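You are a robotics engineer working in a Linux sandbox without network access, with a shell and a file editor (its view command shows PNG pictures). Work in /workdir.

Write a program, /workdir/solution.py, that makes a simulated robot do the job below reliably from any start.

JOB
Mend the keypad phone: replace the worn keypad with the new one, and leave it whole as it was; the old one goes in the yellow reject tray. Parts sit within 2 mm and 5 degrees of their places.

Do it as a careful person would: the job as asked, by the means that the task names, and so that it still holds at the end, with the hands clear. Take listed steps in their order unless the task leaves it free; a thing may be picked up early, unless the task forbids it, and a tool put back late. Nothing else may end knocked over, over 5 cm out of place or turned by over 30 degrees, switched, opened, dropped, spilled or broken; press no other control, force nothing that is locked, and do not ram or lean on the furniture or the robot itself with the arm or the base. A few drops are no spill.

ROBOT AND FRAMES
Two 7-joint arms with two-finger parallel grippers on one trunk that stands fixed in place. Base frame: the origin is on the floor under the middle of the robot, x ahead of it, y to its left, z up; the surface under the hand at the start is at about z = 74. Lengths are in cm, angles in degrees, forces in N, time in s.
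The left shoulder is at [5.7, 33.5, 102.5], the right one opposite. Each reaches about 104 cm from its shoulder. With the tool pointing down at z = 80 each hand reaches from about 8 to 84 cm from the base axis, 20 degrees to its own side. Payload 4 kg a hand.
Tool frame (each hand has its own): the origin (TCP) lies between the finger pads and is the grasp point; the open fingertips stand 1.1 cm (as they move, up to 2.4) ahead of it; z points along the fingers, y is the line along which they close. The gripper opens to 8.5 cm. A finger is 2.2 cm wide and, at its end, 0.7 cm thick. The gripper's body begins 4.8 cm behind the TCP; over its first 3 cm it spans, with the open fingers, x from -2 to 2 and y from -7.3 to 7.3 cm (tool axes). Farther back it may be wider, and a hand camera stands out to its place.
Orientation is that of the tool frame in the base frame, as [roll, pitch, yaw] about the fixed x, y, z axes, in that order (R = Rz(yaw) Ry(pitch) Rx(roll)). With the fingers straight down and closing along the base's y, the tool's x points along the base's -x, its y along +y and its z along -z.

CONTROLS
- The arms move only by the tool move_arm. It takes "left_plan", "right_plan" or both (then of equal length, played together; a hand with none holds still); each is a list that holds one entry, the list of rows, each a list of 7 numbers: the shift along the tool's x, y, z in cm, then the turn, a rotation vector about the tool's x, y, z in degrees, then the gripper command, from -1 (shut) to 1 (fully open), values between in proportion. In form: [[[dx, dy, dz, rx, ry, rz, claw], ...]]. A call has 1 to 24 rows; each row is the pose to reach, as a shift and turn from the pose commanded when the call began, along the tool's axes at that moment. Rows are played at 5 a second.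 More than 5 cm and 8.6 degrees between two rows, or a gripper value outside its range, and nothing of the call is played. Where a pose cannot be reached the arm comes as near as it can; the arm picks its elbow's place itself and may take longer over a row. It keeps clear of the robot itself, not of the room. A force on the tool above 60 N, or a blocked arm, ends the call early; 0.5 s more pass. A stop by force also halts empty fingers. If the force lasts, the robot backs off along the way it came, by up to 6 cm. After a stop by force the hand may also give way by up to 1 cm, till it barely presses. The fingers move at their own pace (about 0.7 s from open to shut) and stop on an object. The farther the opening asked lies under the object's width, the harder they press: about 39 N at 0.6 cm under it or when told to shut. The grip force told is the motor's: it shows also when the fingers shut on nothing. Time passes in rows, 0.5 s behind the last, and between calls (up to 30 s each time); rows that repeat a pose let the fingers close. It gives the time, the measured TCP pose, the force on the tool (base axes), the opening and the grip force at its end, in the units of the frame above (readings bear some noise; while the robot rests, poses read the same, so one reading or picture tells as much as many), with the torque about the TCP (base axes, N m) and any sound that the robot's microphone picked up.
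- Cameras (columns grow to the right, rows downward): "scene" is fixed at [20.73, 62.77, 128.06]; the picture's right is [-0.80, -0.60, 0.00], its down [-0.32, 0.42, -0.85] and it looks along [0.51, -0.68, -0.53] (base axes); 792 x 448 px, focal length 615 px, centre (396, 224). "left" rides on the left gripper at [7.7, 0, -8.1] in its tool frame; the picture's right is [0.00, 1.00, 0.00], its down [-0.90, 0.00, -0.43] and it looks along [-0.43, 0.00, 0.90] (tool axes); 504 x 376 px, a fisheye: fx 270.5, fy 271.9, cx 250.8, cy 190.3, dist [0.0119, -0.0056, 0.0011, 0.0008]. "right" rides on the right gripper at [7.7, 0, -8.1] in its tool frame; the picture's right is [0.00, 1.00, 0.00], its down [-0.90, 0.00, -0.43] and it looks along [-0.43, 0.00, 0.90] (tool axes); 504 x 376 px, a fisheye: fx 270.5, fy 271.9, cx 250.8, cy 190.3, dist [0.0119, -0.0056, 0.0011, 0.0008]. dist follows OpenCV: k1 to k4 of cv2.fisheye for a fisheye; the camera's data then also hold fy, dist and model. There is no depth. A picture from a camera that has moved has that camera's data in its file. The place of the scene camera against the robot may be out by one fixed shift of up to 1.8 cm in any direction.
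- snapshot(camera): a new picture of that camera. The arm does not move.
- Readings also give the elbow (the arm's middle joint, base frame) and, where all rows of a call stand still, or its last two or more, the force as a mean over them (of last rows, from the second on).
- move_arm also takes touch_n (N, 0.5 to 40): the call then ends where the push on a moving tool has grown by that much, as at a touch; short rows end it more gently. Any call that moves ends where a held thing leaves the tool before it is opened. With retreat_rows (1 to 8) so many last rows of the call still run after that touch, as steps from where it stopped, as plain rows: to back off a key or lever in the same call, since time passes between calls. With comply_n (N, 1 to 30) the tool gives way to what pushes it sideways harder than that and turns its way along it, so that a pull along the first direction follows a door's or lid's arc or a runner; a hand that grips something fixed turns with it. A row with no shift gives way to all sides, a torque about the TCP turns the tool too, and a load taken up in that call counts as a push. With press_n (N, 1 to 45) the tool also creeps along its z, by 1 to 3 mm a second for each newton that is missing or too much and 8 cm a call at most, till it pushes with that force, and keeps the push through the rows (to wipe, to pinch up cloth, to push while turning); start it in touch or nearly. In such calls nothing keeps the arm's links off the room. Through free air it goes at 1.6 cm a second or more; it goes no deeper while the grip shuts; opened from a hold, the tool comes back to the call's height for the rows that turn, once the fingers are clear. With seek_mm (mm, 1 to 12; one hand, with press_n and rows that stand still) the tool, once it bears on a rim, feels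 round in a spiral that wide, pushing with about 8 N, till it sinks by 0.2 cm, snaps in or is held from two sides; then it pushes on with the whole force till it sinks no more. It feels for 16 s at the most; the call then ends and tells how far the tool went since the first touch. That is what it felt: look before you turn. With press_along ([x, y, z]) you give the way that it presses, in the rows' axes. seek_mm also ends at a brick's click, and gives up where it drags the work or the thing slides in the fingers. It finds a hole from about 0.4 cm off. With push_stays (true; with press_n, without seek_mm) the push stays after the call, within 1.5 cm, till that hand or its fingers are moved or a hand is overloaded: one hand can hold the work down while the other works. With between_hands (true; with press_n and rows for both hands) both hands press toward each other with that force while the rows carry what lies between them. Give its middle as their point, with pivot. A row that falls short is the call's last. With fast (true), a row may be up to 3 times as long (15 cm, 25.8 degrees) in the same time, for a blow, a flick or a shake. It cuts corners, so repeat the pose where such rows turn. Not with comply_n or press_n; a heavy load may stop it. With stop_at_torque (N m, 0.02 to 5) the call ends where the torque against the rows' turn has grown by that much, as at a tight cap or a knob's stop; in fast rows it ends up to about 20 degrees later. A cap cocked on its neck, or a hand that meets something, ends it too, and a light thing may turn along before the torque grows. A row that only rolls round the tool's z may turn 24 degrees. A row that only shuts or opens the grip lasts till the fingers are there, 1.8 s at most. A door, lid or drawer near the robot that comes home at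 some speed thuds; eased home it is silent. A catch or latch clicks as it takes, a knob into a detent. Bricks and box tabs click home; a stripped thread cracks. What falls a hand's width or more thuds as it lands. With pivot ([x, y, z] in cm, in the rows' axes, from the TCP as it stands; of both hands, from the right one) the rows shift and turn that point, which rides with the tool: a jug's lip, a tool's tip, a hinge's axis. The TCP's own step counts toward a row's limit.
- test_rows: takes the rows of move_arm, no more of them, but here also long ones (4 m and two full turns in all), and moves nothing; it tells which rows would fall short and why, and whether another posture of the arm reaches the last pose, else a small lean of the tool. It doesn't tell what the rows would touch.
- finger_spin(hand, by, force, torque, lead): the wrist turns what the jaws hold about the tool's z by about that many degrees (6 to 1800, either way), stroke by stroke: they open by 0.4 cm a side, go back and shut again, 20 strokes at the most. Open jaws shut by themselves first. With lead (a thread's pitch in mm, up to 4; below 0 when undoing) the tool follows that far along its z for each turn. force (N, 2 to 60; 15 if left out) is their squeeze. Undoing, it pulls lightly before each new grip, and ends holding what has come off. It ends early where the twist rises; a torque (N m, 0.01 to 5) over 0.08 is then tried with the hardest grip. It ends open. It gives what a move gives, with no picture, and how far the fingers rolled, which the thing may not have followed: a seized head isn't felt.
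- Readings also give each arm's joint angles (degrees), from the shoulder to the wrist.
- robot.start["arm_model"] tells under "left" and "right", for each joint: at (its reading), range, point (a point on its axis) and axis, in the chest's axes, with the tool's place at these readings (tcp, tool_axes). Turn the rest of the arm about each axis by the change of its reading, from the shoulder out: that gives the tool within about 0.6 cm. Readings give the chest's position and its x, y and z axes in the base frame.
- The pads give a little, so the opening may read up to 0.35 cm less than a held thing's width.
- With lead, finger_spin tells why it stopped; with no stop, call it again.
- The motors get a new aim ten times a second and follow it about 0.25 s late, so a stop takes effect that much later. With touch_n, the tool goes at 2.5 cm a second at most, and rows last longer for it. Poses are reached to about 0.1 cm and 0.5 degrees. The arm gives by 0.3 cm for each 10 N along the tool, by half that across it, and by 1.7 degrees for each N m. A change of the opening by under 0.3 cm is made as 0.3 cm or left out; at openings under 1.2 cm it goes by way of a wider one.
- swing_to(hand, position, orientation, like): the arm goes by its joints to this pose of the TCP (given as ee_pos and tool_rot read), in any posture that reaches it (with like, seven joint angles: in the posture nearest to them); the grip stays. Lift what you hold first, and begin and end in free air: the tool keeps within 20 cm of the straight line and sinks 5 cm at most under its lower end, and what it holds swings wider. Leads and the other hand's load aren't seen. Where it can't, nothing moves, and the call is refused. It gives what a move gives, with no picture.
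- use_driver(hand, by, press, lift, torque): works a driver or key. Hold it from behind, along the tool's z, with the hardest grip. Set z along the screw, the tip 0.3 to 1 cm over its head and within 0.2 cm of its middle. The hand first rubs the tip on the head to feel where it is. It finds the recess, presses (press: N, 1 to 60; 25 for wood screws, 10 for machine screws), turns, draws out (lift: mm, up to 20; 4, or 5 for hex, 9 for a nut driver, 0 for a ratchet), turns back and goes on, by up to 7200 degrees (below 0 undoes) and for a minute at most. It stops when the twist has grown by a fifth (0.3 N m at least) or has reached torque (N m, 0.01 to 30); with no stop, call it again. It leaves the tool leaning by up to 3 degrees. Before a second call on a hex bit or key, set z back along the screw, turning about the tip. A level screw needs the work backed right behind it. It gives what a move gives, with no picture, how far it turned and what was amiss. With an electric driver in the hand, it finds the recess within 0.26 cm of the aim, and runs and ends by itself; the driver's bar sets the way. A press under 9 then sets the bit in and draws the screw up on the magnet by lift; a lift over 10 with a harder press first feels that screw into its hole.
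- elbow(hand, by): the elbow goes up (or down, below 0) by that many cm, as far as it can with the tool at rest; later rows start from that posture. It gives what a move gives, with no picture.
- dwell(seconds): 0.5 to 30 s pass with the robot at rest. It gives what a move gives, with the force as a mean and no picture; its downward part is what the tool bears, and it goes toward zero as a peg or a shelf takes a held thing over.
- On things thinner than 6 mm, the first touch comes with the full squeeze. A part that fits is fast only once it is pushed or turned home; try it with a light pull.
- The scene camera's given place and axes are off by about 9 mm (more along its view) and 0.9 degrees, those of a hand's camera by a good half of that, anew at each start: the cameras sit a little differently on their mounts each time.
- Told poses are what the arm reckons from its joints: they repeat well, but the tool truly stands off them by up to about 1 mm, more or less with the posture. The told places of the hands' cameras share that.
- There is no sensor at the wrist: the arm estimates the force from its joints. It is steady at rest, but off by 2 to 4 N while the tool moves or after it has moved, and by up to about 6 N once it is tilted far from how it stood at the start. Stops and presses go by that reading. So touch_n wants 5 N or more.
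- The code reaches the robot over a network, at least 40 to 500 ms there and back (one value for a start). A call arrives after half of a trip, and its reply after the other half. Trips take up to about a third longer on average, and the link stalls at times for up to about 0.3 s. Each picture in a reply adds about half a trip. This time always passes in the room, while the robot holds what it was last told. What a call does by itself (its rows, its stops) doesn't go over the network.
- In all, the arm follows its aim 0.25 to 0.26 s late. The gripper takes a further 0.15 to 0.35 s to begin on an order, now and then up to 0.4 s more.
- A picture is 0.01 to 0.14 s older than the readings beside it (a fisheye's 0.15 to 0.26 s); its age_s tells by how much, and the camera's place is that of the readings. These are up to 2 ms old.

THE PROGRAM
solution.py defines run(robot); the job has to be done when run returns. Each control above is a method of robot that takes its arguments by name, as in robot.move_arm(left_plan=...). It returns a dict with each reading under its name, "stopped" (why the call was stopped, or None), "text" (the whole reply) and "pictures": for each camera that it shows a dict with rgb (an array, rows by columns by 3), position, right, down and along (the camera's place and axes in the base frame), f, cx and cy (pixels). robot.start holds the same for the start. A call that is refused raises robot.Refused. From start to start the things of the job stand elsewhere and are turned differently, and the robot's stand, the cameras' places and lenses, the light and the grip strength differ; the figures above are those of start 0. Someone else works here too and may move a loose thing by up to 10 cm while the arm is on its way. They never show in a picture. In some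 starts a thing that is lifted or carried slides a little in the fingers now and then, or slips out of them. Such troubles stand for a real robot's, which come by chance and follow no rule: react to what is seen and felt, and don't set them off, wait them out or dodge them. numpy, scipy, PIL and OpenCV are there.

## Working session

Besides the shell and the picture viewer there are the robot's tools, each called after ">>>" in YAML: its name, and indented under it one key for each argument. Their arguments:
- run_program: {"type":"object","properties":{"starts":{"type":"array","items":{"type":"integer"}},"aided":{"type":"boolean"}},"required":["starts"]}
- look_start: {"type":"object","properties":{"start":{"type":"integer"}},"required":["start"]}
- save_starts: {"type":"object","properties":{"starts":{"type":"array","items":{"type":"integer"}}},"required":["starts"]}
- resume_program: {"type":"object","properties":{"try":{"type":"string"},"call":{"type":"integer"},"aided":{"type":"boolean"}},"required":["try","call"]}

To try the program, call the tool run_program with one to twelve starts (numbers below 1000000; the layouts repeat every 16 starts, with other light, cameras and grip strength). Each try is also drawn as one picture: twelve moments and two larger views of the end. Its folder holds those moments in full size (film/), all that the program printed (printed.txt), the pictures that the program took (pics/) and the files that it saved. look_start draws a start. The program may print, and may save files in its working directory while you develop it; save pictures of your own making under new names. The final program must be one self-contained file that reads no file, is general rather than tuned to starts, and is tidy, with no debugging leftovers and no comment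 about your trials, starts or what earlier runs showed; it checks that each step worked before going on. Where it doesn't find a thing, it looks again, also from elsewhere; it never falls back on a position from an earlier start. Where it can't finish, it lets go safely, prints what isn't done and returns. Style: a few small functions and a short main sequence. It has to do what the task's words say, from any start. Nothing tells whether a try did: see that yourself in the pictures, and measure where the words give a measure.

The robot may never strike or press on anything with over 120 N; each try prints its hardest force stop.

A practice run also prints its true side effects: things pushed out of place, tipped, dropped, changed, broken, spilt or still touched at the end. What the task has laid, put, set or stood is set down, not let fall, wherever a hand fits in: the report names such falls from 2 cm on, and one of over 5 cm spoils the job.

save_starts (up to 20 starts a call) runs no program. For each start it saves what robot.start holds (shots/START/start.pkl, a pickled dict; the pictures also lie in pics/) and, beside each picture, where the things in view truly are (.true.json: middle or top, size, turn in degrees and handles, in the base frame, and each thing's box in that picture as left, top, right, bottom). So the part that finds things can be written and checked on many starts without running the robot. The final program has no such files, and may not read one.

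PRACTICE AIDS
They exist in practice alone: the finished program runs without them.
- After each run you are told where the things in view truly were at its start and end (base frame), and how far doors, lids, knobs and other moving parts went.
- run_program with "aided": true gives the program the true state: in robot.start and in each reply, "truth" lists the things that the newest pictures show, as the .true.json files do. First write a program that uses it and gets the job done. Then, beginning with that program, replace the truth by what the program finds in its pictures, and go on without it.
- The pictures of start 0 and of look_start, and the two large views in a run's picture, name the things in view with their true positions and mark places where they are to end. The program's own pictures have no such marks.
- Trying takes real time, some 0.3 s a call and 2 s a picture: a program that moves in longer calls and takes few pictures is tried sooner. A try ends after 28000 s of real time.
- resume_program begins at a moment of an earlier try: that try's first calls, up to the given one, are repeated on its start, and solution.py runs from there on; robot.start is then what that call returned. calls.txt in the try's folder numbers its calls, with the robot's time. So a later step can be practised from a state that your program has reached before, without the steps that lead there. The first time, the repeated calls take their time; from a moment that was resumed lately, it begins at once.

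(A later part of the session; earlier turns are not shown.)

>>> run_program:
  starts: [2,3,4,5,6,7,8,9,10,11]
  aided: true

```text
start 2: the program ran to its end; ended at 249 s after 185 calls; force stops 0; side effects: none; picture: runs/016_start2/film.png
truly, at the start (base frame, cm): new keypad middle [59.5, 11.5, 75.7], turned -90.0 degrees; front shell middle [60.5, -3.5, 77.0], turned -90.0 degrees; back shell middle [60.5, -3.5, 77.6], turned -90.0 degrees; tray top [69.0, -22.5, 75.0], turned -90.0 degrees; phone vice middle [60.5, -4.7, 75.7], turned -90.0 degrees; yellow reject tray middle [69.0, -22.5, 75.7], turned -90.0 degrees; green job board middle [63.5, -3.5, 74.6], turned -90.0 degrees
truly, at the end (base frame, cm): new keypad middle [60.5, -0.6, 76.8], turned -90.0 degrees; front shell middle [60.5, -3.5, 77.0], turned -90.0 degrees; back shell middle [60.5, -3.5, 77.6], turned -90.0 degrees; worn keypad middle [69.1, -22.4, 75.4], turned -90.0 degrees; tray top [69.0, -22.5, 75.0], turned -90.0 degrees; phone vice middle [60.5, -4.7, 75.7], turned -90.0 degrees; green job board middle [63.5, -3.5, 74.6], turned -90.0 degrees; yellow reject tray middle [69.0, -22.5, 75.7], turned -90.0 degrees; keypad leaflet middle [88.7, -2.4, 87.3], turned -89.0 degrees; microfibre cloth middle [38.4, 61.1, 75.8], its own corners [[35.5, 64.6, 74.1], [31.1, 54.6, 74.1], [36.4, 54.7, 74.1], [49.2, 68.7, 74.1]], 35% lying open; shop t-shirt middle [72.8, 49.9, 74.2], its own corners (two of the hem, then the upper outer ends) [[89.5, 73.0, 74.2], [56.2, 73.0, 74.2], [47.6, 38.4, 74.3], [98.0, 38.4, 74.3]], the middle of its top edge [72.8, 29.6, 74.2], 100% lying open

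start 3: the program ran to its end; ended at 54 s after 51 calls; force stops 0; side effects: none; picture: runs/016_start3/film.png
truly, at the start (base frame, cm): new keypad middle [59.5, 26.5, 75.7], turned -90.0 degrees; front shell middle [60.5, 11.5, 77.0], turned -90.0 degrees; back shell middle [60.5, 11.5, 77.6], turned -90.0 degrees; tray top [69.0, -7.5, 75.0], turned -90.0 degrees; yellow reject tray middle [69.0, -7.5, 75.7], turned -90.0 degrees; phone vice middle [60.5, 10.3, 75.7], turned -90.0 degrees; green job board middle [63.5, 11.5, 74.6], turned -90.0 degrees; shop t-shirt middle [72.8, 64.9, 74.2], its own corners (two of the hem, then the upper outer ends) [[89.4, 88.1, 74.2], [56.1, 88.1, 74.2], [47.5, 53.4, 74.3], [98.0, 53.4, 74.3]], the middle of its top edge [72.8, 44.6, 74.2], 100% lying open
truly, at the end (base frame, cm): new keypad middle [59.5, 26.5, 75.7], turned -90.0 degrees; front shell middle [60.5, 11.5, 77.0], turned -90.0 degrees; back shell middle [60.5, 11.5, 77.6], turned -90.0 degrees; tray top [69.0, -7.5, 75.0], turned -90.0 degrees; phone vice middle [60.5, 10.3, 75.7], turned -90.0 degrees; green job board middle [63.5, 11.5, 74.6], turned -90.0 degrees; yellow reject tray middle [69.0, -7.5, 75.7], turned -90.0 degrees; keypad leaflet middle [88.4, 13.0, 87.3], turned -91.0 degrees

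start 4: the program ran to its end; ended at 228 s after 180 calls; force stops 0; side effects: none; picture: runs/016_start4/film.png
truly, at the start (base frame, cm): new keypad middle [59.5, 11.5, 75.7], turned -90.0 degrees; front shell middle [60.5, -3.5, 77.0], turned -90.0 degrees; back shell middle [60.5, -3.5, 77.6], turned -90.0 degrees; tray top [69.0, -22.5, 75.0], turned -90.0 degrees; phone vice middle [60.5, -4.7, 75.7], turned -90.0 degrees; yellow reject tray middle [69.0, -22.5, 75.7], turned -90.0 degrees; green job board middle [63.5, -3.5, 74.6], turned -90.0 degrees
truly, at the end (base frame, cm): new keypad middle [60.5, -0.6, 76.8], turned -90.0 degrees; front shell middle [60.5, -3.5, 77.0], turned -90.0 degrees; back shell middle [60.5, -3.5, 77.6], turned -90.0 degrees; worn keypad middle [69.0, -22.4, 75.4], turned -90.0 degrees; tray top [69.0, -22.5, 75.0], turned -90.0 degrees; phone vice middle [60.5, -4.7, 75.7], turned -90.0 degrees; green job board middle [63.5, -3.5, 74.6], turned -90.0 degrees; yellow reject tray middle [69.0, -22.5, 75.7], turned -90.0 degrees; keypad leaflet middle [87.1, -7.2, 87.3], turned -92.0 degrees; microfibre cloth middle [38.3, 61.2, 75.8], its own corners [[35.5, 64.6, 74.1], [31.1, 54.6, 74.1], [36.4, 54.7, 74.1], [49.2, 68.7, 74.1]], 35% lying open; shop t-shirt middle [72.8, 49.9, 74.2], its own corners (two of the hem, then the upper outer ends) [[89.4, 73.1, 74.2], [56.1, 73.1, 74.2], [47.5, 38.4, 74.3], [98.0, 38.4, 74.3]], the middle of its top edge [72.8, 29.6, 74.2], 100% lying open

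start 5: the program ran to its end; ended at 238 s after 187 calls; force stops 0; side effects: none; picture: runs/016_start5/film.png
truly, at the start (base frame, cm): new keypad middle [59.5, 21.5, 75.7], turned -90.0 degrees; front shell middle [60.5, 6.5, 77.0], turned -90.0 degrees; back shell middle [60.5, 6.5, 77.6], turned -90.0 degrees; tray top [69.0, -12.5, 75.0], turned -90.0 degrees; phone vice middle [60.5, 5.3, 75.7], turned -90.0 degrees; yellow reject tray middle [69.0, -12.5, 75.7], turned -90.0 degrees; green job board middle [63.5, 6.5, 74.6], turned -90.0 degrees; keypad leaflet middle [87.5, 13.6, 87.3], turned -85.0 degrees
truly, at the end (base frame, cm): front shell middle [60.5, 6.5, 77.0], turned -90.0 degrees; back shell middle [60.5, 6.5, 77.6], turned -90.0 degrees; worn keypad middle [68.8, -12.5, 75.4], turned -90.0 degrees; tray top [68.7, -12.4, 75.0], turned -89.0 degrees; phone vice middle [60.5, 5.3, 75.7], turned -90.0 degrees; green job board middle [63.5, 6.5, 74.6], turned -90.0 degrees; yellow reject tray middle [68.7, -12.4, 75.7], turned -89.0 degrees; keypad leaflet middle [87.5, 13.6, 87.3], turned -85.0 degrees

start 6: the program ran to its end; ended at 114 s after 83 calls; force stops 0; side effects: none; picture: runs/016_start6/film.png
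truly, at the start (base frame, cm): new keypad middle [59.5, 6.5, 75.7], turned -90.0 degrees; front shell middle [60.5, -8.5, 77.0], turned -90.0 degrees; back shell middle [60.5, -8.5, 77.6], turned -90.0 degrees; tray top [69.0, -27.5, 75.0], turned -90.0 degrees; yellow reject tray middle [69.0, -27.5, 75.7], turned -90.0 degrees; phone vice middle [60.5, -9.7, 75.7], turned -90.0 degrees; green job board middle [63.5, -8.5, 74.6], turned -90.0 degrees; keypad leaflet middle [87.4, -17.4, 87.3], turned -92.0 degrees
truly, at the end (base frame, cm): new keypad middle [59.5, 6.5, 75.7], turned -90.0 degrees; circuit board middle [46.5, -8.5, 74.4], turned -90.0 degrees; slim battery middle [46.5, 2.6, 74.3], turned -90.0 degrees; front shell middle [60.5, -8.5, 77.0], turned -90.0 degrees; back shell middle [46.6, -21.5, 74.8], turned -90.0 degrees; worn keypad middle [67.2, -22.5, 76.6], turned -90.0 degrees; tray top [69.0, -27.5, 75.0], turned -90.0 degrees; yellow reject tray middle [69.0, -27.5, 75.7], turned -90.0 degrees; green job board middle [63.5, -8.5, 74.6], turned -90.0 degrees; phone vice middle [60.5, -9.7, 75.7], turned -90.0 degrees; keypad leaflet middle [87.4, -17.4, 87.3], turned -92.0 degrees; microfibre cloth middle [38.4, 56.1, 75.8], its own corners [[35.5, 59.6, 74.1], [31.1, 49.6, 74.1], [36.4, 49.7, 74.1], [49.2, 63.7, 74.1]], 35% lying open; shop t-shirt middle [72.8, 44.9, 74.2], its own corners (two of the hem, then the upper outer ends) [[89.5, 68.0, 74.2], [56.2, 68.0, 74.2], [47.6, 33.4, 74.3], [98.0, 33.4, 74.3]], the middle of its top edge [72.8, 24.6, 74.2], 100% lying open

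start 7: the program ran to its end; ended at 171 s after 120 calls; force stops 0; side effects: kp keys is still touched; picture: runs/016_start7/film.png
truly, at the start (base frame, cm): new keypad middle [64.5, 21.5, 75.7], turned -90.0 degrees; front shell middle [65.5, 6.5, 77.0], turned -90.0 degrees; back shell middle [65.5, 6.5, 77.6], turned -90.0 degrees; tray top [74.0, -12.5, 75.0], turned -90.0 degrees; phone vice middle [65.5, 5.3, 75.7], turned -90.0 degrees; green job board middle [68.5, 6.5, 74.6], turned -90.0 degrees
truly, at the end (base frame, cm): new keypad middle [65.8, 21.4, 79.7], turned -91.0 degrees; circuit board middle [51.6, 6.5, 74.4], turned -90.0 degrees; slim battery middle [51.5, -4.6, 74.3], turned -90.0 degrees; front shell middle [65.5, 6.5, 77.0], turned -90.0 degrees; back shell middle [51.6, 19.5, 74.8], turned -90.0 degrees; phone vice middle [65.5, 5.3, 75.7], turned -90.0 degrees; green job board middle [68.5, 6.5, 74.6], turned -90.0 degrees; keypad leaflet middle [92.9, 0.3, 87.3], turned -95.0 degrees; yellow reject tray middle [73.7, -12.4, 75.7], turned -89.0 degrees; shop t-shirt middle [77.8, 59.9, 74.2], its own corners (two of the hem, then the upper outer ends) [[94.4, 83.1, 74.2], [61.1, 83.1, 74.2], [52.5, 48.4, 74.3], [103.0, 48.4, 74.3]], the middle of its top edge [77.8, 39.6, 74.2], 100% lying open

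start 8: the program ran to its end; ended at 137 s after 102 calls; force stops 0; side effects: none; picture: runs/016_start8/film.png
truly, at the start (base frame, cm): new keypad middle [64.5, 6.5, 75.7], turned -90.0 degrees; front shell middle [65.5, -8.5, 77.0], turned -90.0 degrees; back shell middle [65.5, -8.5, 77.6], turned -90.0 degrees; tray top [74.0, -27.5, 75.0], turned -90.0 degrees; phone vice middle [65.5, -9.7, 75.7], turned -90.0 degrees; yellow reject tray middle [74.0, -27.5, 75.7], turned -90.0 degrees; green job board middle [68.5, -8.5, 74.6], turned -90.0 degrees
truly, at the end (base frame, cm): new keypad middle [64.5, 6.5, 75.7], turned -90.0 degrees; circuit board middle [51.6, -8.5, 74.4], turned -90.0 degrees; slim battery middle [51.6, 2.5, 74.3], turned -90.0 degrees; front shell middle [65.5, -8.5, 77.0], turned -90.0 degrees; back shell middle [51.6, -21.6, 74.8], turned -90.0 degrees; worn keypad middle [65.5, -5.6, 76.8], turned -90.0 degrees; tray top [74.0, -27.5, 75.0], turned -90.0 degrees; phone vice middle [65.5, -9.7, 75.7], turned -90.0 degrees; green job board middle [68.5, -8.5, 74.6], turned -90.0 degrees; yellow reject tray middle [74.0, -27.5, 75.7], turned -90.0 degrees; keypad leaflet middle [93.4, -7.9, 87.3], turned -89.0 degrees; microfibre cloth middle [43.3, 56.2, 75.8], its own corners [[40.5, 59.6, 74.1], [36.1, 49.6, 74.1], [41.4, 49.8, 74.1], [54.2, 63.7, 74.1]], 35% lying open

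start 9: the program ran to its end; ended at 125 s after 102 calls; force stops 0; side effects: none; picture: runs/016_start9/film.png
truly, at the start (base frame, cm): new keypad middle [64.5, 21.5, 75.7], turned -90.0 degrees; front shell middle [65.5, 6.5, 77.0], turned -90.0 degrees; back shell middle [65.5, 6.5, 77.6], turned -90.0 degrees; tray top [74.0, -12.5, 75.0], turned -90.0 degrees; yellow reject tray middle [74.0, -12.5, 75.7], turned -90.0 degrees; phone vice middle [65.5, 5.3, 75.7], turned -90.0 degrees; green job board middle [68.5, 6.5, 74.6], turned -90.0 degrees
truly, at the end (base frame, cm): new keypad middle [64.5, 21.5, 75.7], turned -90.0 degrees; circuit board middle [51.5, 6.6, 74.4], turned -90.0 degrees; slim battery middle [51.6, -4.6, 74.3], turned -90.0 degrees; front shell middle [65.5, 6.5, 77.0], turned -90.0 degrees; back shell middle [51.5, 19.6, 74.8], turned -90.0 degrees; worn keypad middle [65.5, 9.4, 76.8], turned -90.0 degrees; phone vice middle [65.5, 5.3, 75.7], turned -90.0 degrees; green job board middle [68.5, 6.5, 74.6], turned -90.0 degrees; yellow reject tray middle [74.0, -12.5, 75.7], turned -90.0 degrees; keypad leaflet middle [93.5, 10.7, 87.3], turned -93.0 degrees

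start 10: the program ran to its end; ended at 152 s after 115 calls; force stops 0; side effects: none; picture: runs/016_start10/film.png
truly, at the start (base frame, cm): new keypad middle [64.5, 16.5, 75.7], turned -90.0 degrees; front shell middle [65.5, 1.5, 77.0], turned -90.0 degrees; back shell middle [65.5, 1.5, 77.6], turned -90.0 degrees; tray top [74.0, -17.5, 75.0], turned -90.0 degrees; yellow reject tray middle [74.0, -17.5, 75.7], turned -90.0 degrees; phone vice middle [65.5, 0.3, 75.7], turned -90.0 degrees; green job board middle [68.5, 1.5, 74.6], turned -90.0 degrees
truly, at the end (base frame, cm): new keypad middle [64.5, 16.5, 75.7], turned -90.0 degrees; circuit board middle [51.6, 1.5, 74.4], turned -90.0 degrees; slim battery middle [51.5, -9.4, 74.3], turned -90.0 degrees; front shell middle [65.5, 1.5, 77.0], turned -90.0 degrees; back shell middle [51.6, 14.5, 74.8], turned -90.0 degrees; worn keypad middle [75.5, -18.4, 75.4], turned -91.0 degrees; tray top [74.0, -17.5, 75.0], turned -90.0 degrees; yellow reject tray middle [74.0, -17.5, 75.7], turned -90.0 degrees; green job board middle [68.5, 1.5, 74.6], turned -90.0 degrees; phone vice middle [65.5, 0.3, 75.7], turned -90.0 degrees; keypad leaflet middle [92.7, 10.7, 87.3], turned -85.0 degrees

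start 11: the program ran to its end; ended at 281 s after 193 calls; force stops 0; side effects: none; picture: runs/016_start11/film.png
truly, at the start (base frame, cm): new keypad middle [69.5, 21.5, 75.7], turned -90.0 degrees; front shell middle [70.5, 6.5, 77.0], turned -90.0 degrees; back shell middle [70.5, 6.5, 77.6], turned -90.0 degrees; tray top [79.0, -12.5, 75.0], turned -90.0 degrees; phone vice middle [70.5, 5.3, 75.7], turned -90.0 degrees; yellow reject tray middle [79.0, -12.5, 75.7], turned -90.0 degrees; green job board middle [73.5, 6.5, 74.6], turned -90.0 degrees
truly, at the end (base frame, cm): front shell middle [70.5, 6.5, 77.0], turned -90.0 degrees; back shell middle [70.5, 6.5, 77.6], turned -90.0 degrees; worn keypad middle [78.6, -12.6, 75.4], turned -90.0 degrees; tray top [78.3, -12.2, 75.0], turned -87.0 degrees; phone vice middle [70.5, 5.3, 75.7], turned -90.0 degrees; green job board middle [73.5, 6.5, 74.6], turned -90.0 degrees; yellow reject tray middle [78.3, -12.2, 75.7], turned -87.0 degrees; keypad leaflet middle [96.5, 0.7, 87.3], turned -91.0 degrees
```

```bash
cd /workdir; for d in runs/016*; do echo == $d; grep -E "phone|MOVED|LOST|TILT|EXC|not seen|left the|reach|short" $d/log.txt | cut -c1-170; grep inhand $d/log.txt | awk -F'[][]' '{split($2,a," "); if (a[1]^2+a[2]^2+a[3]^2>0.03) print}'; done
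```

```text
== runs/016_start10
phone [65.5  1.5 77.6] left lean 0
   !! 106.9 ['stopped in row 9 (left hand): the held thing left the tool; the commanded pose is now the measured one']
   LOST worn keypad ([75.5, -18.4, 75.4], -91.0, 0)
   !! 114.1 ['left hand out of reach, approached as far as the arm can: row 2 (row 2: joint 4 at its end (1 is at the shoulder); short by 0.6 cm and 10.0 degrees)']
   !! 115.2 ['left hand out of reach, approached as far as the arm can: row 2 (row 2: joint 4 at its end (1 is at the shoulder); short by 0.5 cm and 5.0 degrees)']
   !! 124.7 ['left hand out of reach, approached as far as the arm can: row 2 (row 2: joint 4 at its end (1 is at the shoulder); short by 0.6 cm and 10.0 degrees)']
   !! 125.9 ['left hand out of reach, approached as far as the arm can: row 2 (row 2: joint 4 at its end (1 is at the shoulder); short by 0.5 cm and 5.0 degrees)']
   !! 135.3 ['left hand out of reach, approached as far as the arm can: row 2 (row 2: joint 4 at its end (1 is at the shoulder); short by 0.6 cm and 10.0 degrees)']
   !! 137.2 ['left hand out of reach, approached as far as the arm can: row 2 (row 2: joint 4 at its end (1 is at the shoulder); short by 0.5 cm and 5.0 degrees)']
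   !! 146.4 ['left hand out of reach, approached as far as the arm can: row 2 (row 2: joint 4 at its end (1 is at the shoulder); short by 0.6 cm and 10.0 degrees)']
   !! 147.8 ['left hand out of reach, approached as far as the arm can: row 2 (row 2: joint 4 at its end (1 is at the shoulder); short by 0.5 cm and 5.0 degrees)']
EXC TypeError('cannot unpack non-iterable NoneType object')
== runs/016_start11
phone [70.5  6.5 77.6] left lean 0
== runs/016_start2
phone [60.5 -3.5 77.6] right lean 0
== runs/016_start3
phone [60.5 11.5 77.6] left lean 0
   !! 9.9 ['left hand out of reach, approached as far as the arm can: row 3 (row 3: joint 7 at its end (1 is at the shoulder); short by 0.3 cm and 3.0 degrees)']
   !! 10.9 ['left hand out of reach, approached as far as the arm can: row 1 (row 1: joint 7 at its end (1 is at the shoulder); short by 0.1 cm and 8.0 degrees)']
   !! 11.8 ['left hand out of reach, approached as far as the arm can: row 1 (row 1: joint 7 at its end (1 is at the shoulder); short by 0.3 cm and 8.0 degrees)']
   !! 14.9 ['left hand out of reach, approached as far as the arm can: row 1 (row 1: joint 7 at its end (1 is at the shoulder); short by 0.4 cm and 8.0 degrees)']
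   !! 21.0 ['left hand out of reach, approached as far as the arm can: row 1 (row 1: joint 7 at its end (1 is at the shoulder); short by 0.3 cm and 8.0 degrees)']
   !! 21.8 ['left hand out of reach, approached as far as the arm can: row 1 (row 1: joint 7 at its end (1 is at the shoulder); short by 0.2 cm and 8.0 degrees)']
   !! 23.2 ['left hand out of reach, approached as far as the arm can: row 1 (row 1: joint 7 at its end (1 is at the shoulder); short by 0.4 cm and 8.0 degrees)']
   !! 24.0 ['left hand out of reach, approached as far as the arm can: row 1 (row 1: joint 7 at its end (1 is at the shoulder); short by 0.3 cm and 4.0 degrees)']
   !! 29.5 ['left hand out of reach, approached as far as the arm can: row 1 (row 1: joint 7 at its end (1 is at the shoulder); short by 0.2 cm and 8.0 degrees)']
   !! 30.3 ['left hand out of reach, approached as far as the arm can: row 1 (row 1: joint 7 at its end (1 is at the shoulder); short by 0.3 cm and 8.0 degrees)']
   !! 31.7 ['left hand out of reach, approached as far as the arm can: row 1 (row 1: joint 7 at its end (1 is at the shoulder); short by 0.4 cm and 8.0 degrees)']
   !! 32.5 ['left hand out of reach, approached as far as the arm can: row 1 (row 1: joint 7 at its end (1 is at the shoulder); short by 0.3 cm and 4.0 degrees)']
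   !! 38.6 ['left hand out of reach, approached as far as the arm can: row 1 (row 1: joint 7 at its end (1 is at the shoulder); short by 0.2 cm and 8.0 degrees)']
   !! 39.4 ['left hand out of reach, approached as far as the arm can: row 1 (row 1: joint 7 at its end (1 is at the shoulder); short by 0.3 cm and 8.0 degrees)']
   !! 40.8 ['left hand out of reach, approached as far as the arm can: row 1 (row 1: joint 7 at its end (1 is at the shoulder); short by 0.4 cm and 8.0 degrees)']
   !! 41.6 ['left hand out of reach, approached as far as the arm can: row 1 (row 1: joint 7 at its end (1 is at the shoulder); short by 0.3 cm and 4.0 degrees)']
   !! 47.5 ['left hand out of reach, approached as far as the arm can: row 1 (row 1: joint 7 at its end (1 is at the shoulder); short by 0.2 cm and 8.0 degrees)']
   !! 48.3 ['left hand out of reach, approached as far as the arm can: row 1 (row 1: joint 7 at its end (1 is at the shoulder); short by 0.3 cm and 8.0 degrees)']
   !! 49.7 ['left hand out of reach, approached as far as the arm can: row 1 (row 1: joint 7 at its end (1 is at the shoulder); short by 0.4 cm and 8.0 degrees)']
   !! 50.5 ['left hand out of reach, approached as far as the arm can: row 1 (row 1: joint 7 at its end (1 is at the shoulder); short by 0.3 cm and 4.0 degrees)']
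EXC TypeError('cannot unpack non-iterable NoneType object')
== runs/016_start4
phone [60.5 -3.5 77.6] right lean 0
   MOVED circuit board ([46.5, -3.5, 74.4], -90.0, 0) ([39.2, -3.3, 74.4], -91.0, 0)
== runs/016_start5
phone [60.5  6.5 77.6] left lean 0
== runs/016_start6
phone [60.5 -8.5 77.6] right lean 0
   !! 108.1 ['stopped in row 8 (right hand): the held thing left the tool; the commanded pose is now the measured one']
   LOST worn keypad ([67.2, -22.5, 76.6], -90.0, 63)
TILTED worn keypad ([67.2, -22.5, 76.6], -90.0, 63)
EXC RuntimeError()
== runs/016_start7
phone [65.5  6.5 77.6] left lean 0
   !! 156.3 ['stopped in row 1 (left hand): the held thing left the tool; the commanded pose is now the measured one']
   LOST new keypad ([65.8, 21.5, 75.7], -91.0, 0)
EXC UnboundLocalError("cannot access local variable 'first' where it is not associated with a value")
== runs/016_start8
phone [65.5 -8.5 77.6] right lean 0
EXC TypeError('cannot unpack non-iterable NoneType object')
== runs/016_start9
phone [65.5  6.5 77.6] left lean 0
EXC TypeError('cannot unpack non-iterable NoneType object')
   inhand park back shell 36.2 [-0.01 -0.01  0.48] -90.0 1 4.8
```

```bash
cd /workdir; ls; ls dev runs; cat dev/aided1.py
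```

```text
dev
pics
runs
shots
solution.py
start0
v
dev:
aided1.py
base.py
e1.py
e2.py
e3.py
e4.py
e5.py
e6.py
e7.py
mont.py

runs:
002_start2
003_start2
004_start2
005_start2
006_start2
007_start2
008_start2
009_start2
010_start2
011_start2
012_start2
013_start2
014_start0
014_start1
015_start0
015_start1
016_start10
016_start11
016_start2
016_start3
016_start4
016_start5
016_start6
016_start7
016_start8
016_start9
import numpy as np, cv2, pickle
from scipy.spatial.transform import Rotation as Rot
LOG = []
import builtins
_f = open('log.txt', 'w')
def print(*a): builtins.print(*a, file=_f, flush=True)
def rot(v): return Rot.from_rotvec(v, degrees=True).as_matrix()
def frame(p, R=np.eye(3)):
    T = np.eye(4); T[:3, :3] = R; T[:3, 3] = p; return T
def shifted(T, d):
    T = T.copy(); T[:3, 3] += d; return T
def wrap(a): return (a + 180) % 360 - 180
DOWN = np.diag([-1., 1., -1.])
def tool(yaw, lean=(0, 0)): return rot([lean[0], lean[1], 0]) @ rot([0, 0, yaw]) @ DOWN
def split(R):
    ax = np.cross([0, 0, -1], R[:, 2]); s = np.linalg.norm(ax)
    lean = ax / max(s, 1e-9) * np.degrees(np.arctan2(s, -R[2, 2]))
    M = rot(-lean) @ R @ DOWN
    return np.degrees(np.arctan2(M[1, 0], M[0, 0])), lean[:2]
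def tip(w): return 1.1 + np.sqrt(5.749**2 - (3.7 - (8.5 - w) / 2)**2) - 4.4
class Lost(Exception): pass
class Hand:
    def __init__(s, robot, side):
        s.robot, s.side, s.sign = robot, side, 1 if side == 'left' else -1
        s.last = robot.start; s.opening = 8.5
        s.shoulder = np.array(robot.start['chest position']) + robot.start['arm_model'][side]['point'][1]
    def read(s, k): return s.last[s.side + '_' + k]
    def pose(s): return frame(s.read('ee_pos'), Rot.from_euler('xyz', s.read('tool_rot'), degrees=True).as_matrix())
    def stretch(s, T): return np.linalg.norm(T[:3, 3] - 31 * T[:3, 2] - s.shoulder)
    def send(s, rows, **kw):
        s.last = s.robot.move_arm(**{s.side + '_plan': [[[*map(float, r), s.opening / 4.25 - 1] for r in rows]]}, **kw)
        ex = [l for l in s.last['text'].split('\n') if 'heard' in l or 'reach' in l or 'left the tool' in l or 'short' in l]
        if ex: print('   !!', s.last['t'], ex)
        if 'left the tool' in (s.last['stopped'] or ''): raise Lost()
    def move(s, T, step=3.0, **kw):
        while True:
            A = s.pose(); (y0, l0), (y1, l1) = split(A[:3, :3]), split(T[:3, :3])
            y0, y1 = [wrap(y - 130 * s.sign) + 130 * s.sign for y in (y0, y1)]
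            n = int(max(1, np.ceil(np.linalg.norm(T[:3, 3] - A[:3, 3]) / step), np.ceil((abs(y1 - y0) + np.linalg.norm(l1 - l0)) / 8)))
            rows = []
            for f in np.arange(1, min(n, 23) + 1) / n:
                R = tool(y0 + f * (y1 - y0), l0 + f * (l1 - l0))
                rows.append([*(A[:3, :3].T @ (T[:3, 3] - A[:3, 3]) * f), *Rot.from_matrix(A[:3, :3].T @ R).as_rotvec(degrees=True)])
            s.send(rows + rows[-1:], **kw)
            if n <= 23 or s.last['stopped']: return
    def grip(s, w):
        s.opening = w; s.send([[0] * 6] * 3); return s.read('gripper_width')
    def look(s, tag):
        r = s.robot.snapshot(camera=s.side)
        tru = {t['name']: t for t in r['truth']}
        LOG.append(dict(tag=tag, side=s.side, pic=r['pictures'][s.side], tool=s.pose(), w=s.read('gripper_width'), truth=tru, t=s.last['t']))
        return tru
    def fit(s, T):
        yaw, lean = split(T[:3, :3]); d = T[:3, 3] - s.shoulder; ax = np.array([d[1], -d[0]]) / np.hypot(d[0], d[1])
        for a in range(0, 50, 2):
            U = frame(T[:3, 3], tool(yaw, lean + a * ax))
            if s.stretch(U) < 72.3: break
        return U
# name: width, tip height relative to centre, half height, lift
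P = {'back shell': (4.8, -0.6, 0.8), 'slim battery': (3.4, -0.17, 0.28), 'circuit board': (4.0, -0.34, 0.4), 'worn keypad': (4.0, 0.07, 0.4), 'new keypad': (4.0, 0.07, 0.4)}
def grasp_pose(h, name, t):
    w, dz, _ = P[name]
    R = tool(t['yaw'] + 90 + 90 * h.sign, (h.lean, 0))
    return frame(np.array(t['centre']) + [0, 0, dz + 1.1 * abs(np.sin(np.radians(h.lean)))] - R[:, 2] * tip(w), R)
def short(t): return t and (t['centre'], t['yaw'], t['tilt'])
def pick(h, name, t):
    for k in range(4):
        G = grasp_pose(h, name, t)
        h.opening = 8.5
        h.move(h.fit(frame([*h.pose()[:2, 3], max(83, h.pose()[2, 3])], h.pose()[:3, :3])))
        h.move(h.fit(frame([*G[:2, 3], 83], G[:3, :3])))
        h.move(h.fit(shifted(G, [0, 0, 3])))
        t2 = h.look('over ' + name).get(name)
        if t2 is None: print('not seen', name); raise RuntimeError
        if np.linalg.norm(np.subtract(t2['centre'], t['centre'])) > 0.3: print('   MOVED', name, short(t), short(t2)); t = t2; continue
        t = t2
        if t['tilt'] > 4: print('TILTED', name, short(t)); raise RuntimeError
        G = grasp_pose(h, name, t)
        h.opening = P[name][0] + 1.0
        h.move(shifted(G, [0, 0, 1.2])); h.move(G, step=0.3, touch_n=8)
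        w = h.grip(P[name][0] - 1.0)
        t2 = h.look('gripped ' + name).get(name)
        G = h.pose()
        print('pick', name, 't', h.last['t'], 'w', w, h.read('finger_force'), short(t2), G[:3, 3], 'stretch %.1f' % h.stretch(G))
        if abs(w - P[name][0]) > 0.3: h.grip(7); t = t2; continue
        h.off = G[:3, 3] - t['centre']
        h.move(shifted(G, [0, 0, 1.5]), step=0.3)
        h.move(frame([*G[:2, 3], max(G[2, 3] + 1.5, 79.3 + P[name][2] + h.off[2])], G[:3, :3]), step=1)
        return G, t
def report(h, name, tag):
    t = h.look(tag + ' ' + name).get(name)
    print('   inhand', tag, name, h.last['t'], (h.pose()[:3, 3] - t['centre'] - h.off).round(2), t['yaw'], t['tilt'], h.read('gripper_width'))
    return t
def park(h, name, xy, floor=74.0):
    A = h.pose(); R = tool(90 * h.sign, (h.lean, 0))
    h.move(frame([*xy, A[2, 3]], R))
    z = floor + P[name][2] + h.off[2]
    h.move(frame([*xy, z + 0.8], R)); report(h, name, 'park')
    h.move(frame([*xy, z - 0.4], R), step=0.1, touch_n=6)
    h.grip(P[name][0] + 1.2); h.move(shifted(h.pose(), [0, 0, 3]))
    return h.look('parked ' + name)[name]
def insert(h, name, G, t0):
    A = h.pose(); up = 1.3 if 'shell' in name else 1.0
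    h.move(frame([*G[:2, 3], A[2, 3]], G[:3, :3])); h.move(shifted(G, [0, 0, up + 0.3]))
    t = report(h, name, 'seat')
    c = h.pose()[:3, 3] - t['centre'] + t0['centre']
    G = frame(c if np.linalg.norm(c - G[:3, 3]) > 0.13 else G[:3, 3], G[:3, :3])
    for k, (dx, dy) in enumerate([(0, 0), (0, .06), (0, -.06), (.06, 0), (-.06, 0), (.06, .06), (-.06, .06), (.06, -.06), (-.06, -.06), (0, .12), (0, -.12)]):
        h.move(shifted(G, [dx, dy, up])); h.move(shifted(G, [dx, dy, up - 0.2]))
        h.move(shifted(G, [dx, dy, -0.25]), step=0.08, touch_n=6)
        e = h.pose()[:3, 3] - G[:3, 3]
        print('   try', name, (dx, dy), e.round(2), h.read('ft_force'))
        if e[2] < (0.22 if 'shell' in name else 0.09) or k == 4: break
    h.look('seated ' + name)
    h.grip(P[name][0] + 1.0); h.move(h.fit(shifted(h.pose(), [0, 0, 3])))
    h.opening = 8.5; h.grip(8.5)
    print('placed', name, short(h.look('placed ' + name).get(name)))
def carry(h, name, t, then):
    for k in range(3):
        try:
            G, t1 = pick(h, name, t)
            if k == 0: first = G, t1
            return first, then()
        except Lost:
            h.opening = 8.5; h.move(h.fit(frame([*h.pose()[:2, 3], 88], h.pose()[:3, :3])))
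            t = h.look('lost ' + name).get(name); print('   LOST', name, short(t))
def job(robot):
    tru = {t['name']: t for t in robot.start['truth']}
    L, R = Hand(robot, 'left'), Hand(robot, 'right')
    c = np.array(tru['back shell']['centre'])
    h, o = (L, R) if c[1] > 0 else (R, L)
    o.move(frame([42, 42 * o.sign, 102], tool(0))); o.lean = 0
    for a in range(0, 14, 2):
        h.lean = -a * h.sign
        if h.stretch(frame(c + [0, 2.9 * (h.sign < 0), 5], tool(90 * h.sign, (h.lean, 0)))) < 72.0: break
    print('phone', c, h.side, 'lean', h.lean)
    h.move(h.fit(frame(c + [-2, 0, 18], tool(0)))); tru.update(h.look('overview'))
    for yaw, d in ((0, [-1, 0, 5]), (45, [-3, 0, 9]), (135, [-2, 2, 6]), (90, [0, 0, 5])):
        h.move(h.fit(frame(c + d, tool(yaw * h.sign)))); tru.update(h.look('calib'))
    h.grip(0); h.move(h.fit(frame(c + [0, 0, 3.8], tool(90 * h.sign, (h.lean, 0))))); h.move(shifted(h.pose(), [0, 0, -1]), step=0.08, touch_n=6)
    print('touch', h.pose()[:3, 3]); h.look('touch')
    seats, parked = {}, {}
    where = {'back shell': (0, 0, 77.6), 'slim battery': (0, 1.4, 77.9), 'circuit board': (0, 0, 77.6), 'worn keypad': (0, 2.9, 76.8)}
    at = lambda n: dict(centre=[c[0], c[1] + where[n][1], where[n][2]], yaw=-90, tilt=0)
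    for name, dy in (('back shell', 13), ('slim battery', -11), ('circuit board', 0)):
        seats[name], parked[name] = carry(h, name, at(name), lambda: park(h, name, c[:2] + [-14, dy * h.sign]))
    def to_tray():
        t = np.array(tru['yellow reject tray']['centre'])
        A = h.pose(); T = h.fit(frame([t[0], t[1], 82], A[:3, :3]))
        R_ = T[:3, :3]; p = t - R_ @ A[:3, :3].T @ -h.off
        print('tray lean', split(R_))
        h.move(frame([*p[:2], 82], R_)); print('   tray', short(h.look('tray').get('yellow reject tray')))
        h.move(frame([*p[:2], 77], R_), step=0.2, touch_n=6); h.look('in tray')
        h.grip(4.5); h.move(shifted(h.pose(), -5 * R_[:, 2]), step=1)
        t = h.look('left tray'); print('   tray', short(t.get('yellow reject tray')), short(t.get('worn keypad')))
    seats['new keypad'], _ = carry(h, 'worn keypad', at('worn keypad'), to_tray)
    parked['new keypad'] = t = tru['new keypad']
    if h.stretch(shifted(grasp_pose(h, 'new keypad', t), [0, 0, 3])) > 72.5:
        h.move(frame([50, 35 * h.sign, 95], tool(90 * h.sign)))
        _, parked['new keypad'] = carry(o, 'new keypad', t, lambda: park(o, 'new keypad', c[:2] + [-14, 20]))
        o.move(frame([42, 42 * o.sign, 102], tool(0)))
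    for name in ('new keypad', 'circuit board', 'slim battery', 'back shell'):
        carry(h, name, parked[name], lambda: insert(h, name, *seats[name]))
    h.grip(0); h.move(frame(c + [0, 0, 3.8], tool(90 * h.sign, (h.lean, 0)))); h.move(shifted(h.pose(), [0, 0, -1]), step=0.08, touch_n=6)
    print('touch', h.pose()[:3, 3]); h.send([[0] * 6] * 8, press_n=28); print('pressed', h.pose()[:3, 3], h.read('ft_force'))
    h.move(h.fit(shifted(h.pose(), [0, 0, 5]))); h.grip(8.5); h.move(h.fit(frame(c + [0, 0, 6], tool(90 * h.sign)))); h.look('end')
def run(robot):
    try: job(robot)
    except Exception as e:
        print('EXC', repr(e))
    pickle.dump(LOG, open('log.pkl', 'wb'))
```

```bash
cd /workdir; cat runs/016_start8/log.txt | cut -c1-260 | tail -60; echo ------; cat runs/016_start9/log.txt | cut -c1-260 | tail -40
```

```text
phone [65.5 -8.5 77.6] right lean 0
touch [65.51 -8.52 80.66]
pick back shell t 31.9 w 4.81 31.2 ([65.5, -8.5, 77.6], -90.0, 0) [65.45 -8.44 79.18] stretch 65.1
   !! 34.3 ['heard: pop']
   inhand park back shell 39.1 [-0.04 -0.04 -0.01] -90.0 0 4.81
pick slim battery t 56.0 w 3.4 32.9 ([65.5, -7.1, 77.9], -90.0, 0) [65.48 -7.06 80.01] stretch 65.8
   inhand park slim battery 62.7 [ 0.01 -0.01  0.04] -90.0 0 3.4
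pick circuit board t 79.5 w 4.0 32.0 ([65.5, -8.5, 77.6], -90.0, 0) [65.49 -8.53 79.46] stretch 65.3
   inhand park circuit board 86.0 [-0.07  0.01  0.02] -90.0 0 4.0
pick worn keypad t 102.0 w 3.0 0.0 ([65.5, -5.6, 76.8], -90.0, 0) [65.56 -5.51 79.41] stretch 66.5
pick worn keypad t 112.7 w 3.0 0.0 ([65.5, -5.6, 76.8], -90.0, 0) [65.61 -5.5  79.4 ] stretch 66.5
pick worn keypad t 123.3 w 3.0 0.1 ([65.5, -5.6, 76.8], -90.0, 0) [65.56 -5.56 79.41] stretch 66.4
pick worn keypad t 134.5 w 3.0 0.9 ([65.5, -5.6, 76.8], -90.0, 0) [65.56 -5.52 79.41] stretch 66.3
EXC TypeError('cannot unpack non-iterable NoneType object')
------
phone [65.5  6.5 77.6] left lean 0
touch [65.56  6.45 80.69]
pick back shell t 29.7 w 4.8 32.7 ([65.5, 6.5, 77.6], -90.0, 0) [65.5   6.42 79.13] stretch 66.0
   !! 31.6 ['heard: pop']
   inhand park back shell 36.2 [-0.01 -0.01  0.48] -90.0 1 4.8
pick slim battery t 50.5 w 3.4 33.1 ([65.6, 7.9, 77.9], -90.0, 0) [65.53  7.96 80.05] stretch 65.5
   inhand park slim battery 56.8 [ 0.02 -0.06  0.1 ] -90.0 0 3.4
pick circuit board t 71.4 w 3.89 36.4 ([65.5, 6.5, 77.6], -90.0, 0) [65.5   6.44 79.62] stretch 66.0
   inhand park circuit board 77.3 [ 0.01 -0.01  0.06] -90.0 1 3.89
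pick worn keypad t 91.6 w 3.04 0.1 ([65.5, 9.4, 76.8], -90.0, 0) [65.55  9.37 79.44] stretch 64.9
pick worn keypad t 102.4 w 2.81 0.5 ([65.5, 9.4, 76.8], -90.0, 0) [65.55  9.32 79.46] stretch 65.0
pick worn keypad t 111.5 w 3.04 0.3 ([65.5, 9.4, 76.8], -90.0, 0) [65.59  9.36 79.44] stretch 64.8
pick worn keypad t 122.2 w 3.04 0.0 ([65.5, 9.4, 76.8], -90.0, 0) [65.58  9.29 79.44] stretch 64.8
EXC TypeError('cannot unpack non-iterable NoneType object')
```

```bash
cd /workdir; grep -h "touch\|pick worn\|pick new\|^phone" runs/016_start*/log.txt | cut -c1-150; cat dev/mont.py; python -c "
import pickle,cv2,numpy as np
ims=[]
for s in (8,9,2,5):
    L=pickle.load(open(f'runs/016_start{s}/log.pkl','rb'))
    for tag in ('over worn keypad','gripped worn keypad'):
        e=[x for x in L if x['tag']==tag][0]
        ims.append(e['pic']['rgb'][:,:,::-1])
M=np.vstack([np.hstack(ims[0:4]),np.hstack(ims[4:8])])
cv2.imwrite('v/a.png',M)
"
```

```text
phone [65.5  1.5 77.6] left lean 0
touch [65.53  1.54 80.85]
pick worn keypad t 101.0 w 3.84 32.3 ([65.5, 4.4, 76.8], -90.0, 0) [65.49  4.43 79.16] stretch 66.7
pick worn keypad t 116.9 w 2.97 0.1 ([75.5, -18.4, 75.4], -91.0, 0) [ 75.18 -18.21  80.38] stretch 73.9
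pick worn keypad t 127.5 w 3.04 0.0 ([75.5, -18.4, 75.4], -91.0, 0) [ 75.18 -18.17  80.23] stretch 73.8
pick worn keypad t 138.9 w 3.04 0.0 ([75.5, -18.4, 75.4], -91.0, 0) [ 75.22 -18.22  80.28] stretch 73.8
pick worn keypad t 149.9 w 3.04 0.1 ([75.5, -18.4, 75.4], -91.0, 0) [ 75.21 -18.2   80.3 ] stretch 73.7
phone [70.5  6.5 77.6] left lean 0
touch [70.49  6.42 80.74]
pick worn keypad t 106.2 w 3.04 0.1 ([70.4, 9.4, 76.8], -90.0, 0) [70.55  9.39 79.5 ] stretch 69.4
pick worn keypad t 118.0 w 3.85 28.6 ([70.5, 9.4, 76.8], -90.0, 0) [70.51  9.37 79.16] stretch 69.5
pick new keypad t 145.4 w 3.04 0.0 ([69.4, 21.5, 75.7], -90.0, 0) [69.56 21.5  78.33] stretch 65.3
pick new keypad t 157.4 w 3.85 28.9 ([69.5, 21.5, 75.7], -90.0, 0) [69.5  21.5  78.04] stretch 65.1
touch [70.49  6.48 80.86]
phone [60.5 -3.5 77.6] right lean 0
touch [60.54 -3.54 80.84]
pick worn keypad t 98.0 w 3.84 31.4 ([60.4, -0.6, 76.8], -90.0, 0) [60.5  -0.59 79.2 ] stretch 64.2
pick new keypad t 124.9 w 3.04 0.2 ([59.5, 11.5, 75.7], -90.0, 0) [59.58 11.54 78.42] stretch 70.4
pick new keypad t 135.7 w 3.84 31.3 ([59.5, 11.5, 75.7], -90.0, 0) [59.52 11.53 78.  ] stretch 70.3
touch [60.51 -3.49 80.96]
phone [60.5 11.5 77.6] left lean 0
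touch [58.66 11.48 83.29]
phone [60.5 -3.5 77.6] right lean 0
touch [60.49 -3.47 80.82]
pick worn keypad t 91.9 w 3.82 41.5 ([60.4, -0.6, 76.8], -90.0, 0) [60.45 -0.54 79.15] stretch 64.3
pick new keypad t 118.3 w 3.78 41.4 ([59.5, 11.5, 75.7], -90.0, 0) [59.5  11.53 78.07] stretch 70.5
touch [60.54 -3.47 80.94]
phone [60.5  6.5 77.6] left lean 0
touch [60.52  6.53 80.8 ]
pick worn keypad t 92.3 w 3.84 40.0 ([60.5, 9.4, 76.8], -90.0, 0) [60.47  9.45 79.15] stretch 60.2
pick new keypad t 117.3 w 3.0 0.3 ([59.5, 21.5, 75.7], -90.0, 0) [59.48 21.45 78.38] stretch 55.3
pick new keypad t 128.1 w 3.84 40.4 ([59.5, 21.5, 75.7], -90.0, 0) [59.53 21.48 78.02] stretch 55.6
touch [60.56  6.43 80.91]
phone [60.5 -8.5 77.6] right lean 0
touch [60.53 -8.47 80.8 ]
pick worn keypad t 102.4 w 3.83 34.9 ([60.6, -5.6, 76.8], -90.0, 0) [60.55 -5.59 79.16] stretch 62.0
phone [65.5  6.5 77.6] left lean 0
touch [65.46  6.48 80.75]
pick worn keypad t 105.5 w 3.84 29.7 ([65.5, 9.4, 76.8], -90.0, 0) [65.48  9.35 79.14] stretch 64.9
pick new keypad t 133.4 w 3.04 0.1 ([64.9, 21.5, 75.7], -90.0, 0) [64.52 21.39 78.31] stretch 60.1
pick new keypad t 145.3 w 3.08 1.2 ([65.5, 21.5, 75.9], -90.0, 19) [65.01 21.45 78.08] stretch 60.6
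pick new keypad t 167.5 w 3.84 29.4 ([65.8, 21.5, 75.7], -91.0, 1) [65.81 21.54 77.95] stretch 61.5
phone [65.5 -8.5 77.6] right lean 0
touch [65.51 -8.52 80.66]
pick worn keypad t 102.0 w 3.0 0.0 ([65.5, -5.6, 76.8], -90.0, 0) [65.56 -5.51 79.41] stretch 66.5
pick worn keypad t 112.7 w 3.0 0.0 ([65.5, -5.6, 76.8], -90.0, 0) [65.61 -5.5  79.4 ] stretch 66.5
pick worn keypad t 123.3 w 3.0 0.1 ([65.5, -5.6, 76.8], -90.0, 0) [65.56 -5.56 79.41] stretch 66.4
pick worn keypad t 134.5 w 3.0 0.9 ([65.5, -5.6, 76.8], -90.0, 0) [65.56 -5.52 79.41] stretch 66.3
phone [65.5  6.5 77.6] left lean 0
touch [65.56  6.45 80.69]
pick worn keypad t 91.6 w 3.04 0.1 ([65.5, 9.4, 76.8], -90.0, 0) [65.55  9.37 79.44] stretch 64.9
pick worn keypad t 102.4 w 2.81 0.5 ([65.5, 9.4, 76.8], -90.0, 0) [65.55  9.32 79.46] stretch 65.0
pick worn keypad t 111.5 w 3.04 0.3 ([65.5, 9.4, 76.8], -90.0, 0) [65.59  9.36 79.44] stretch 64.8
pick worn keypad t 122.2 w 3.04 0.0 ([65.5, 9.4, 76.8], -90.0, 0) [65.58  9.29 79.44] stretch 64.8
import sys,cv2,numpy as np
out,cols,scale=sys.argv[1],int(sys.argv[2]),float(sys.argv[3])
ims=[]
for f in sys.argv[4:]:
    im=cv2.imread(f); im=cv2.resize(im,None,fx=scale,fy=scale,interpolation=cv2.INTER_CUBIC if scale>1 else cv2.INTER_AREA)
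    cv2.putText(im,f.split('/')[-1][:-4],(5,18),0,0.6,(255,0,255),2); ims.append(im)
h=max(i.shape[0] for i in ims);w=max(i.shape[1] for i in ims)
ims=[cv2.copyMakeBorder(i,0,h-i.shape[0],0,w-i.shape[1],cv2.BORDER_CONSTANT) for i in ims]
while len(ims)%cols: ims.append(np.zeros_like(ims[0]))
cv2.imwrite(out,np.vstack([np.hstack(ims[k:k+cols]) for k in range(0,len(ims),cols)]))
```

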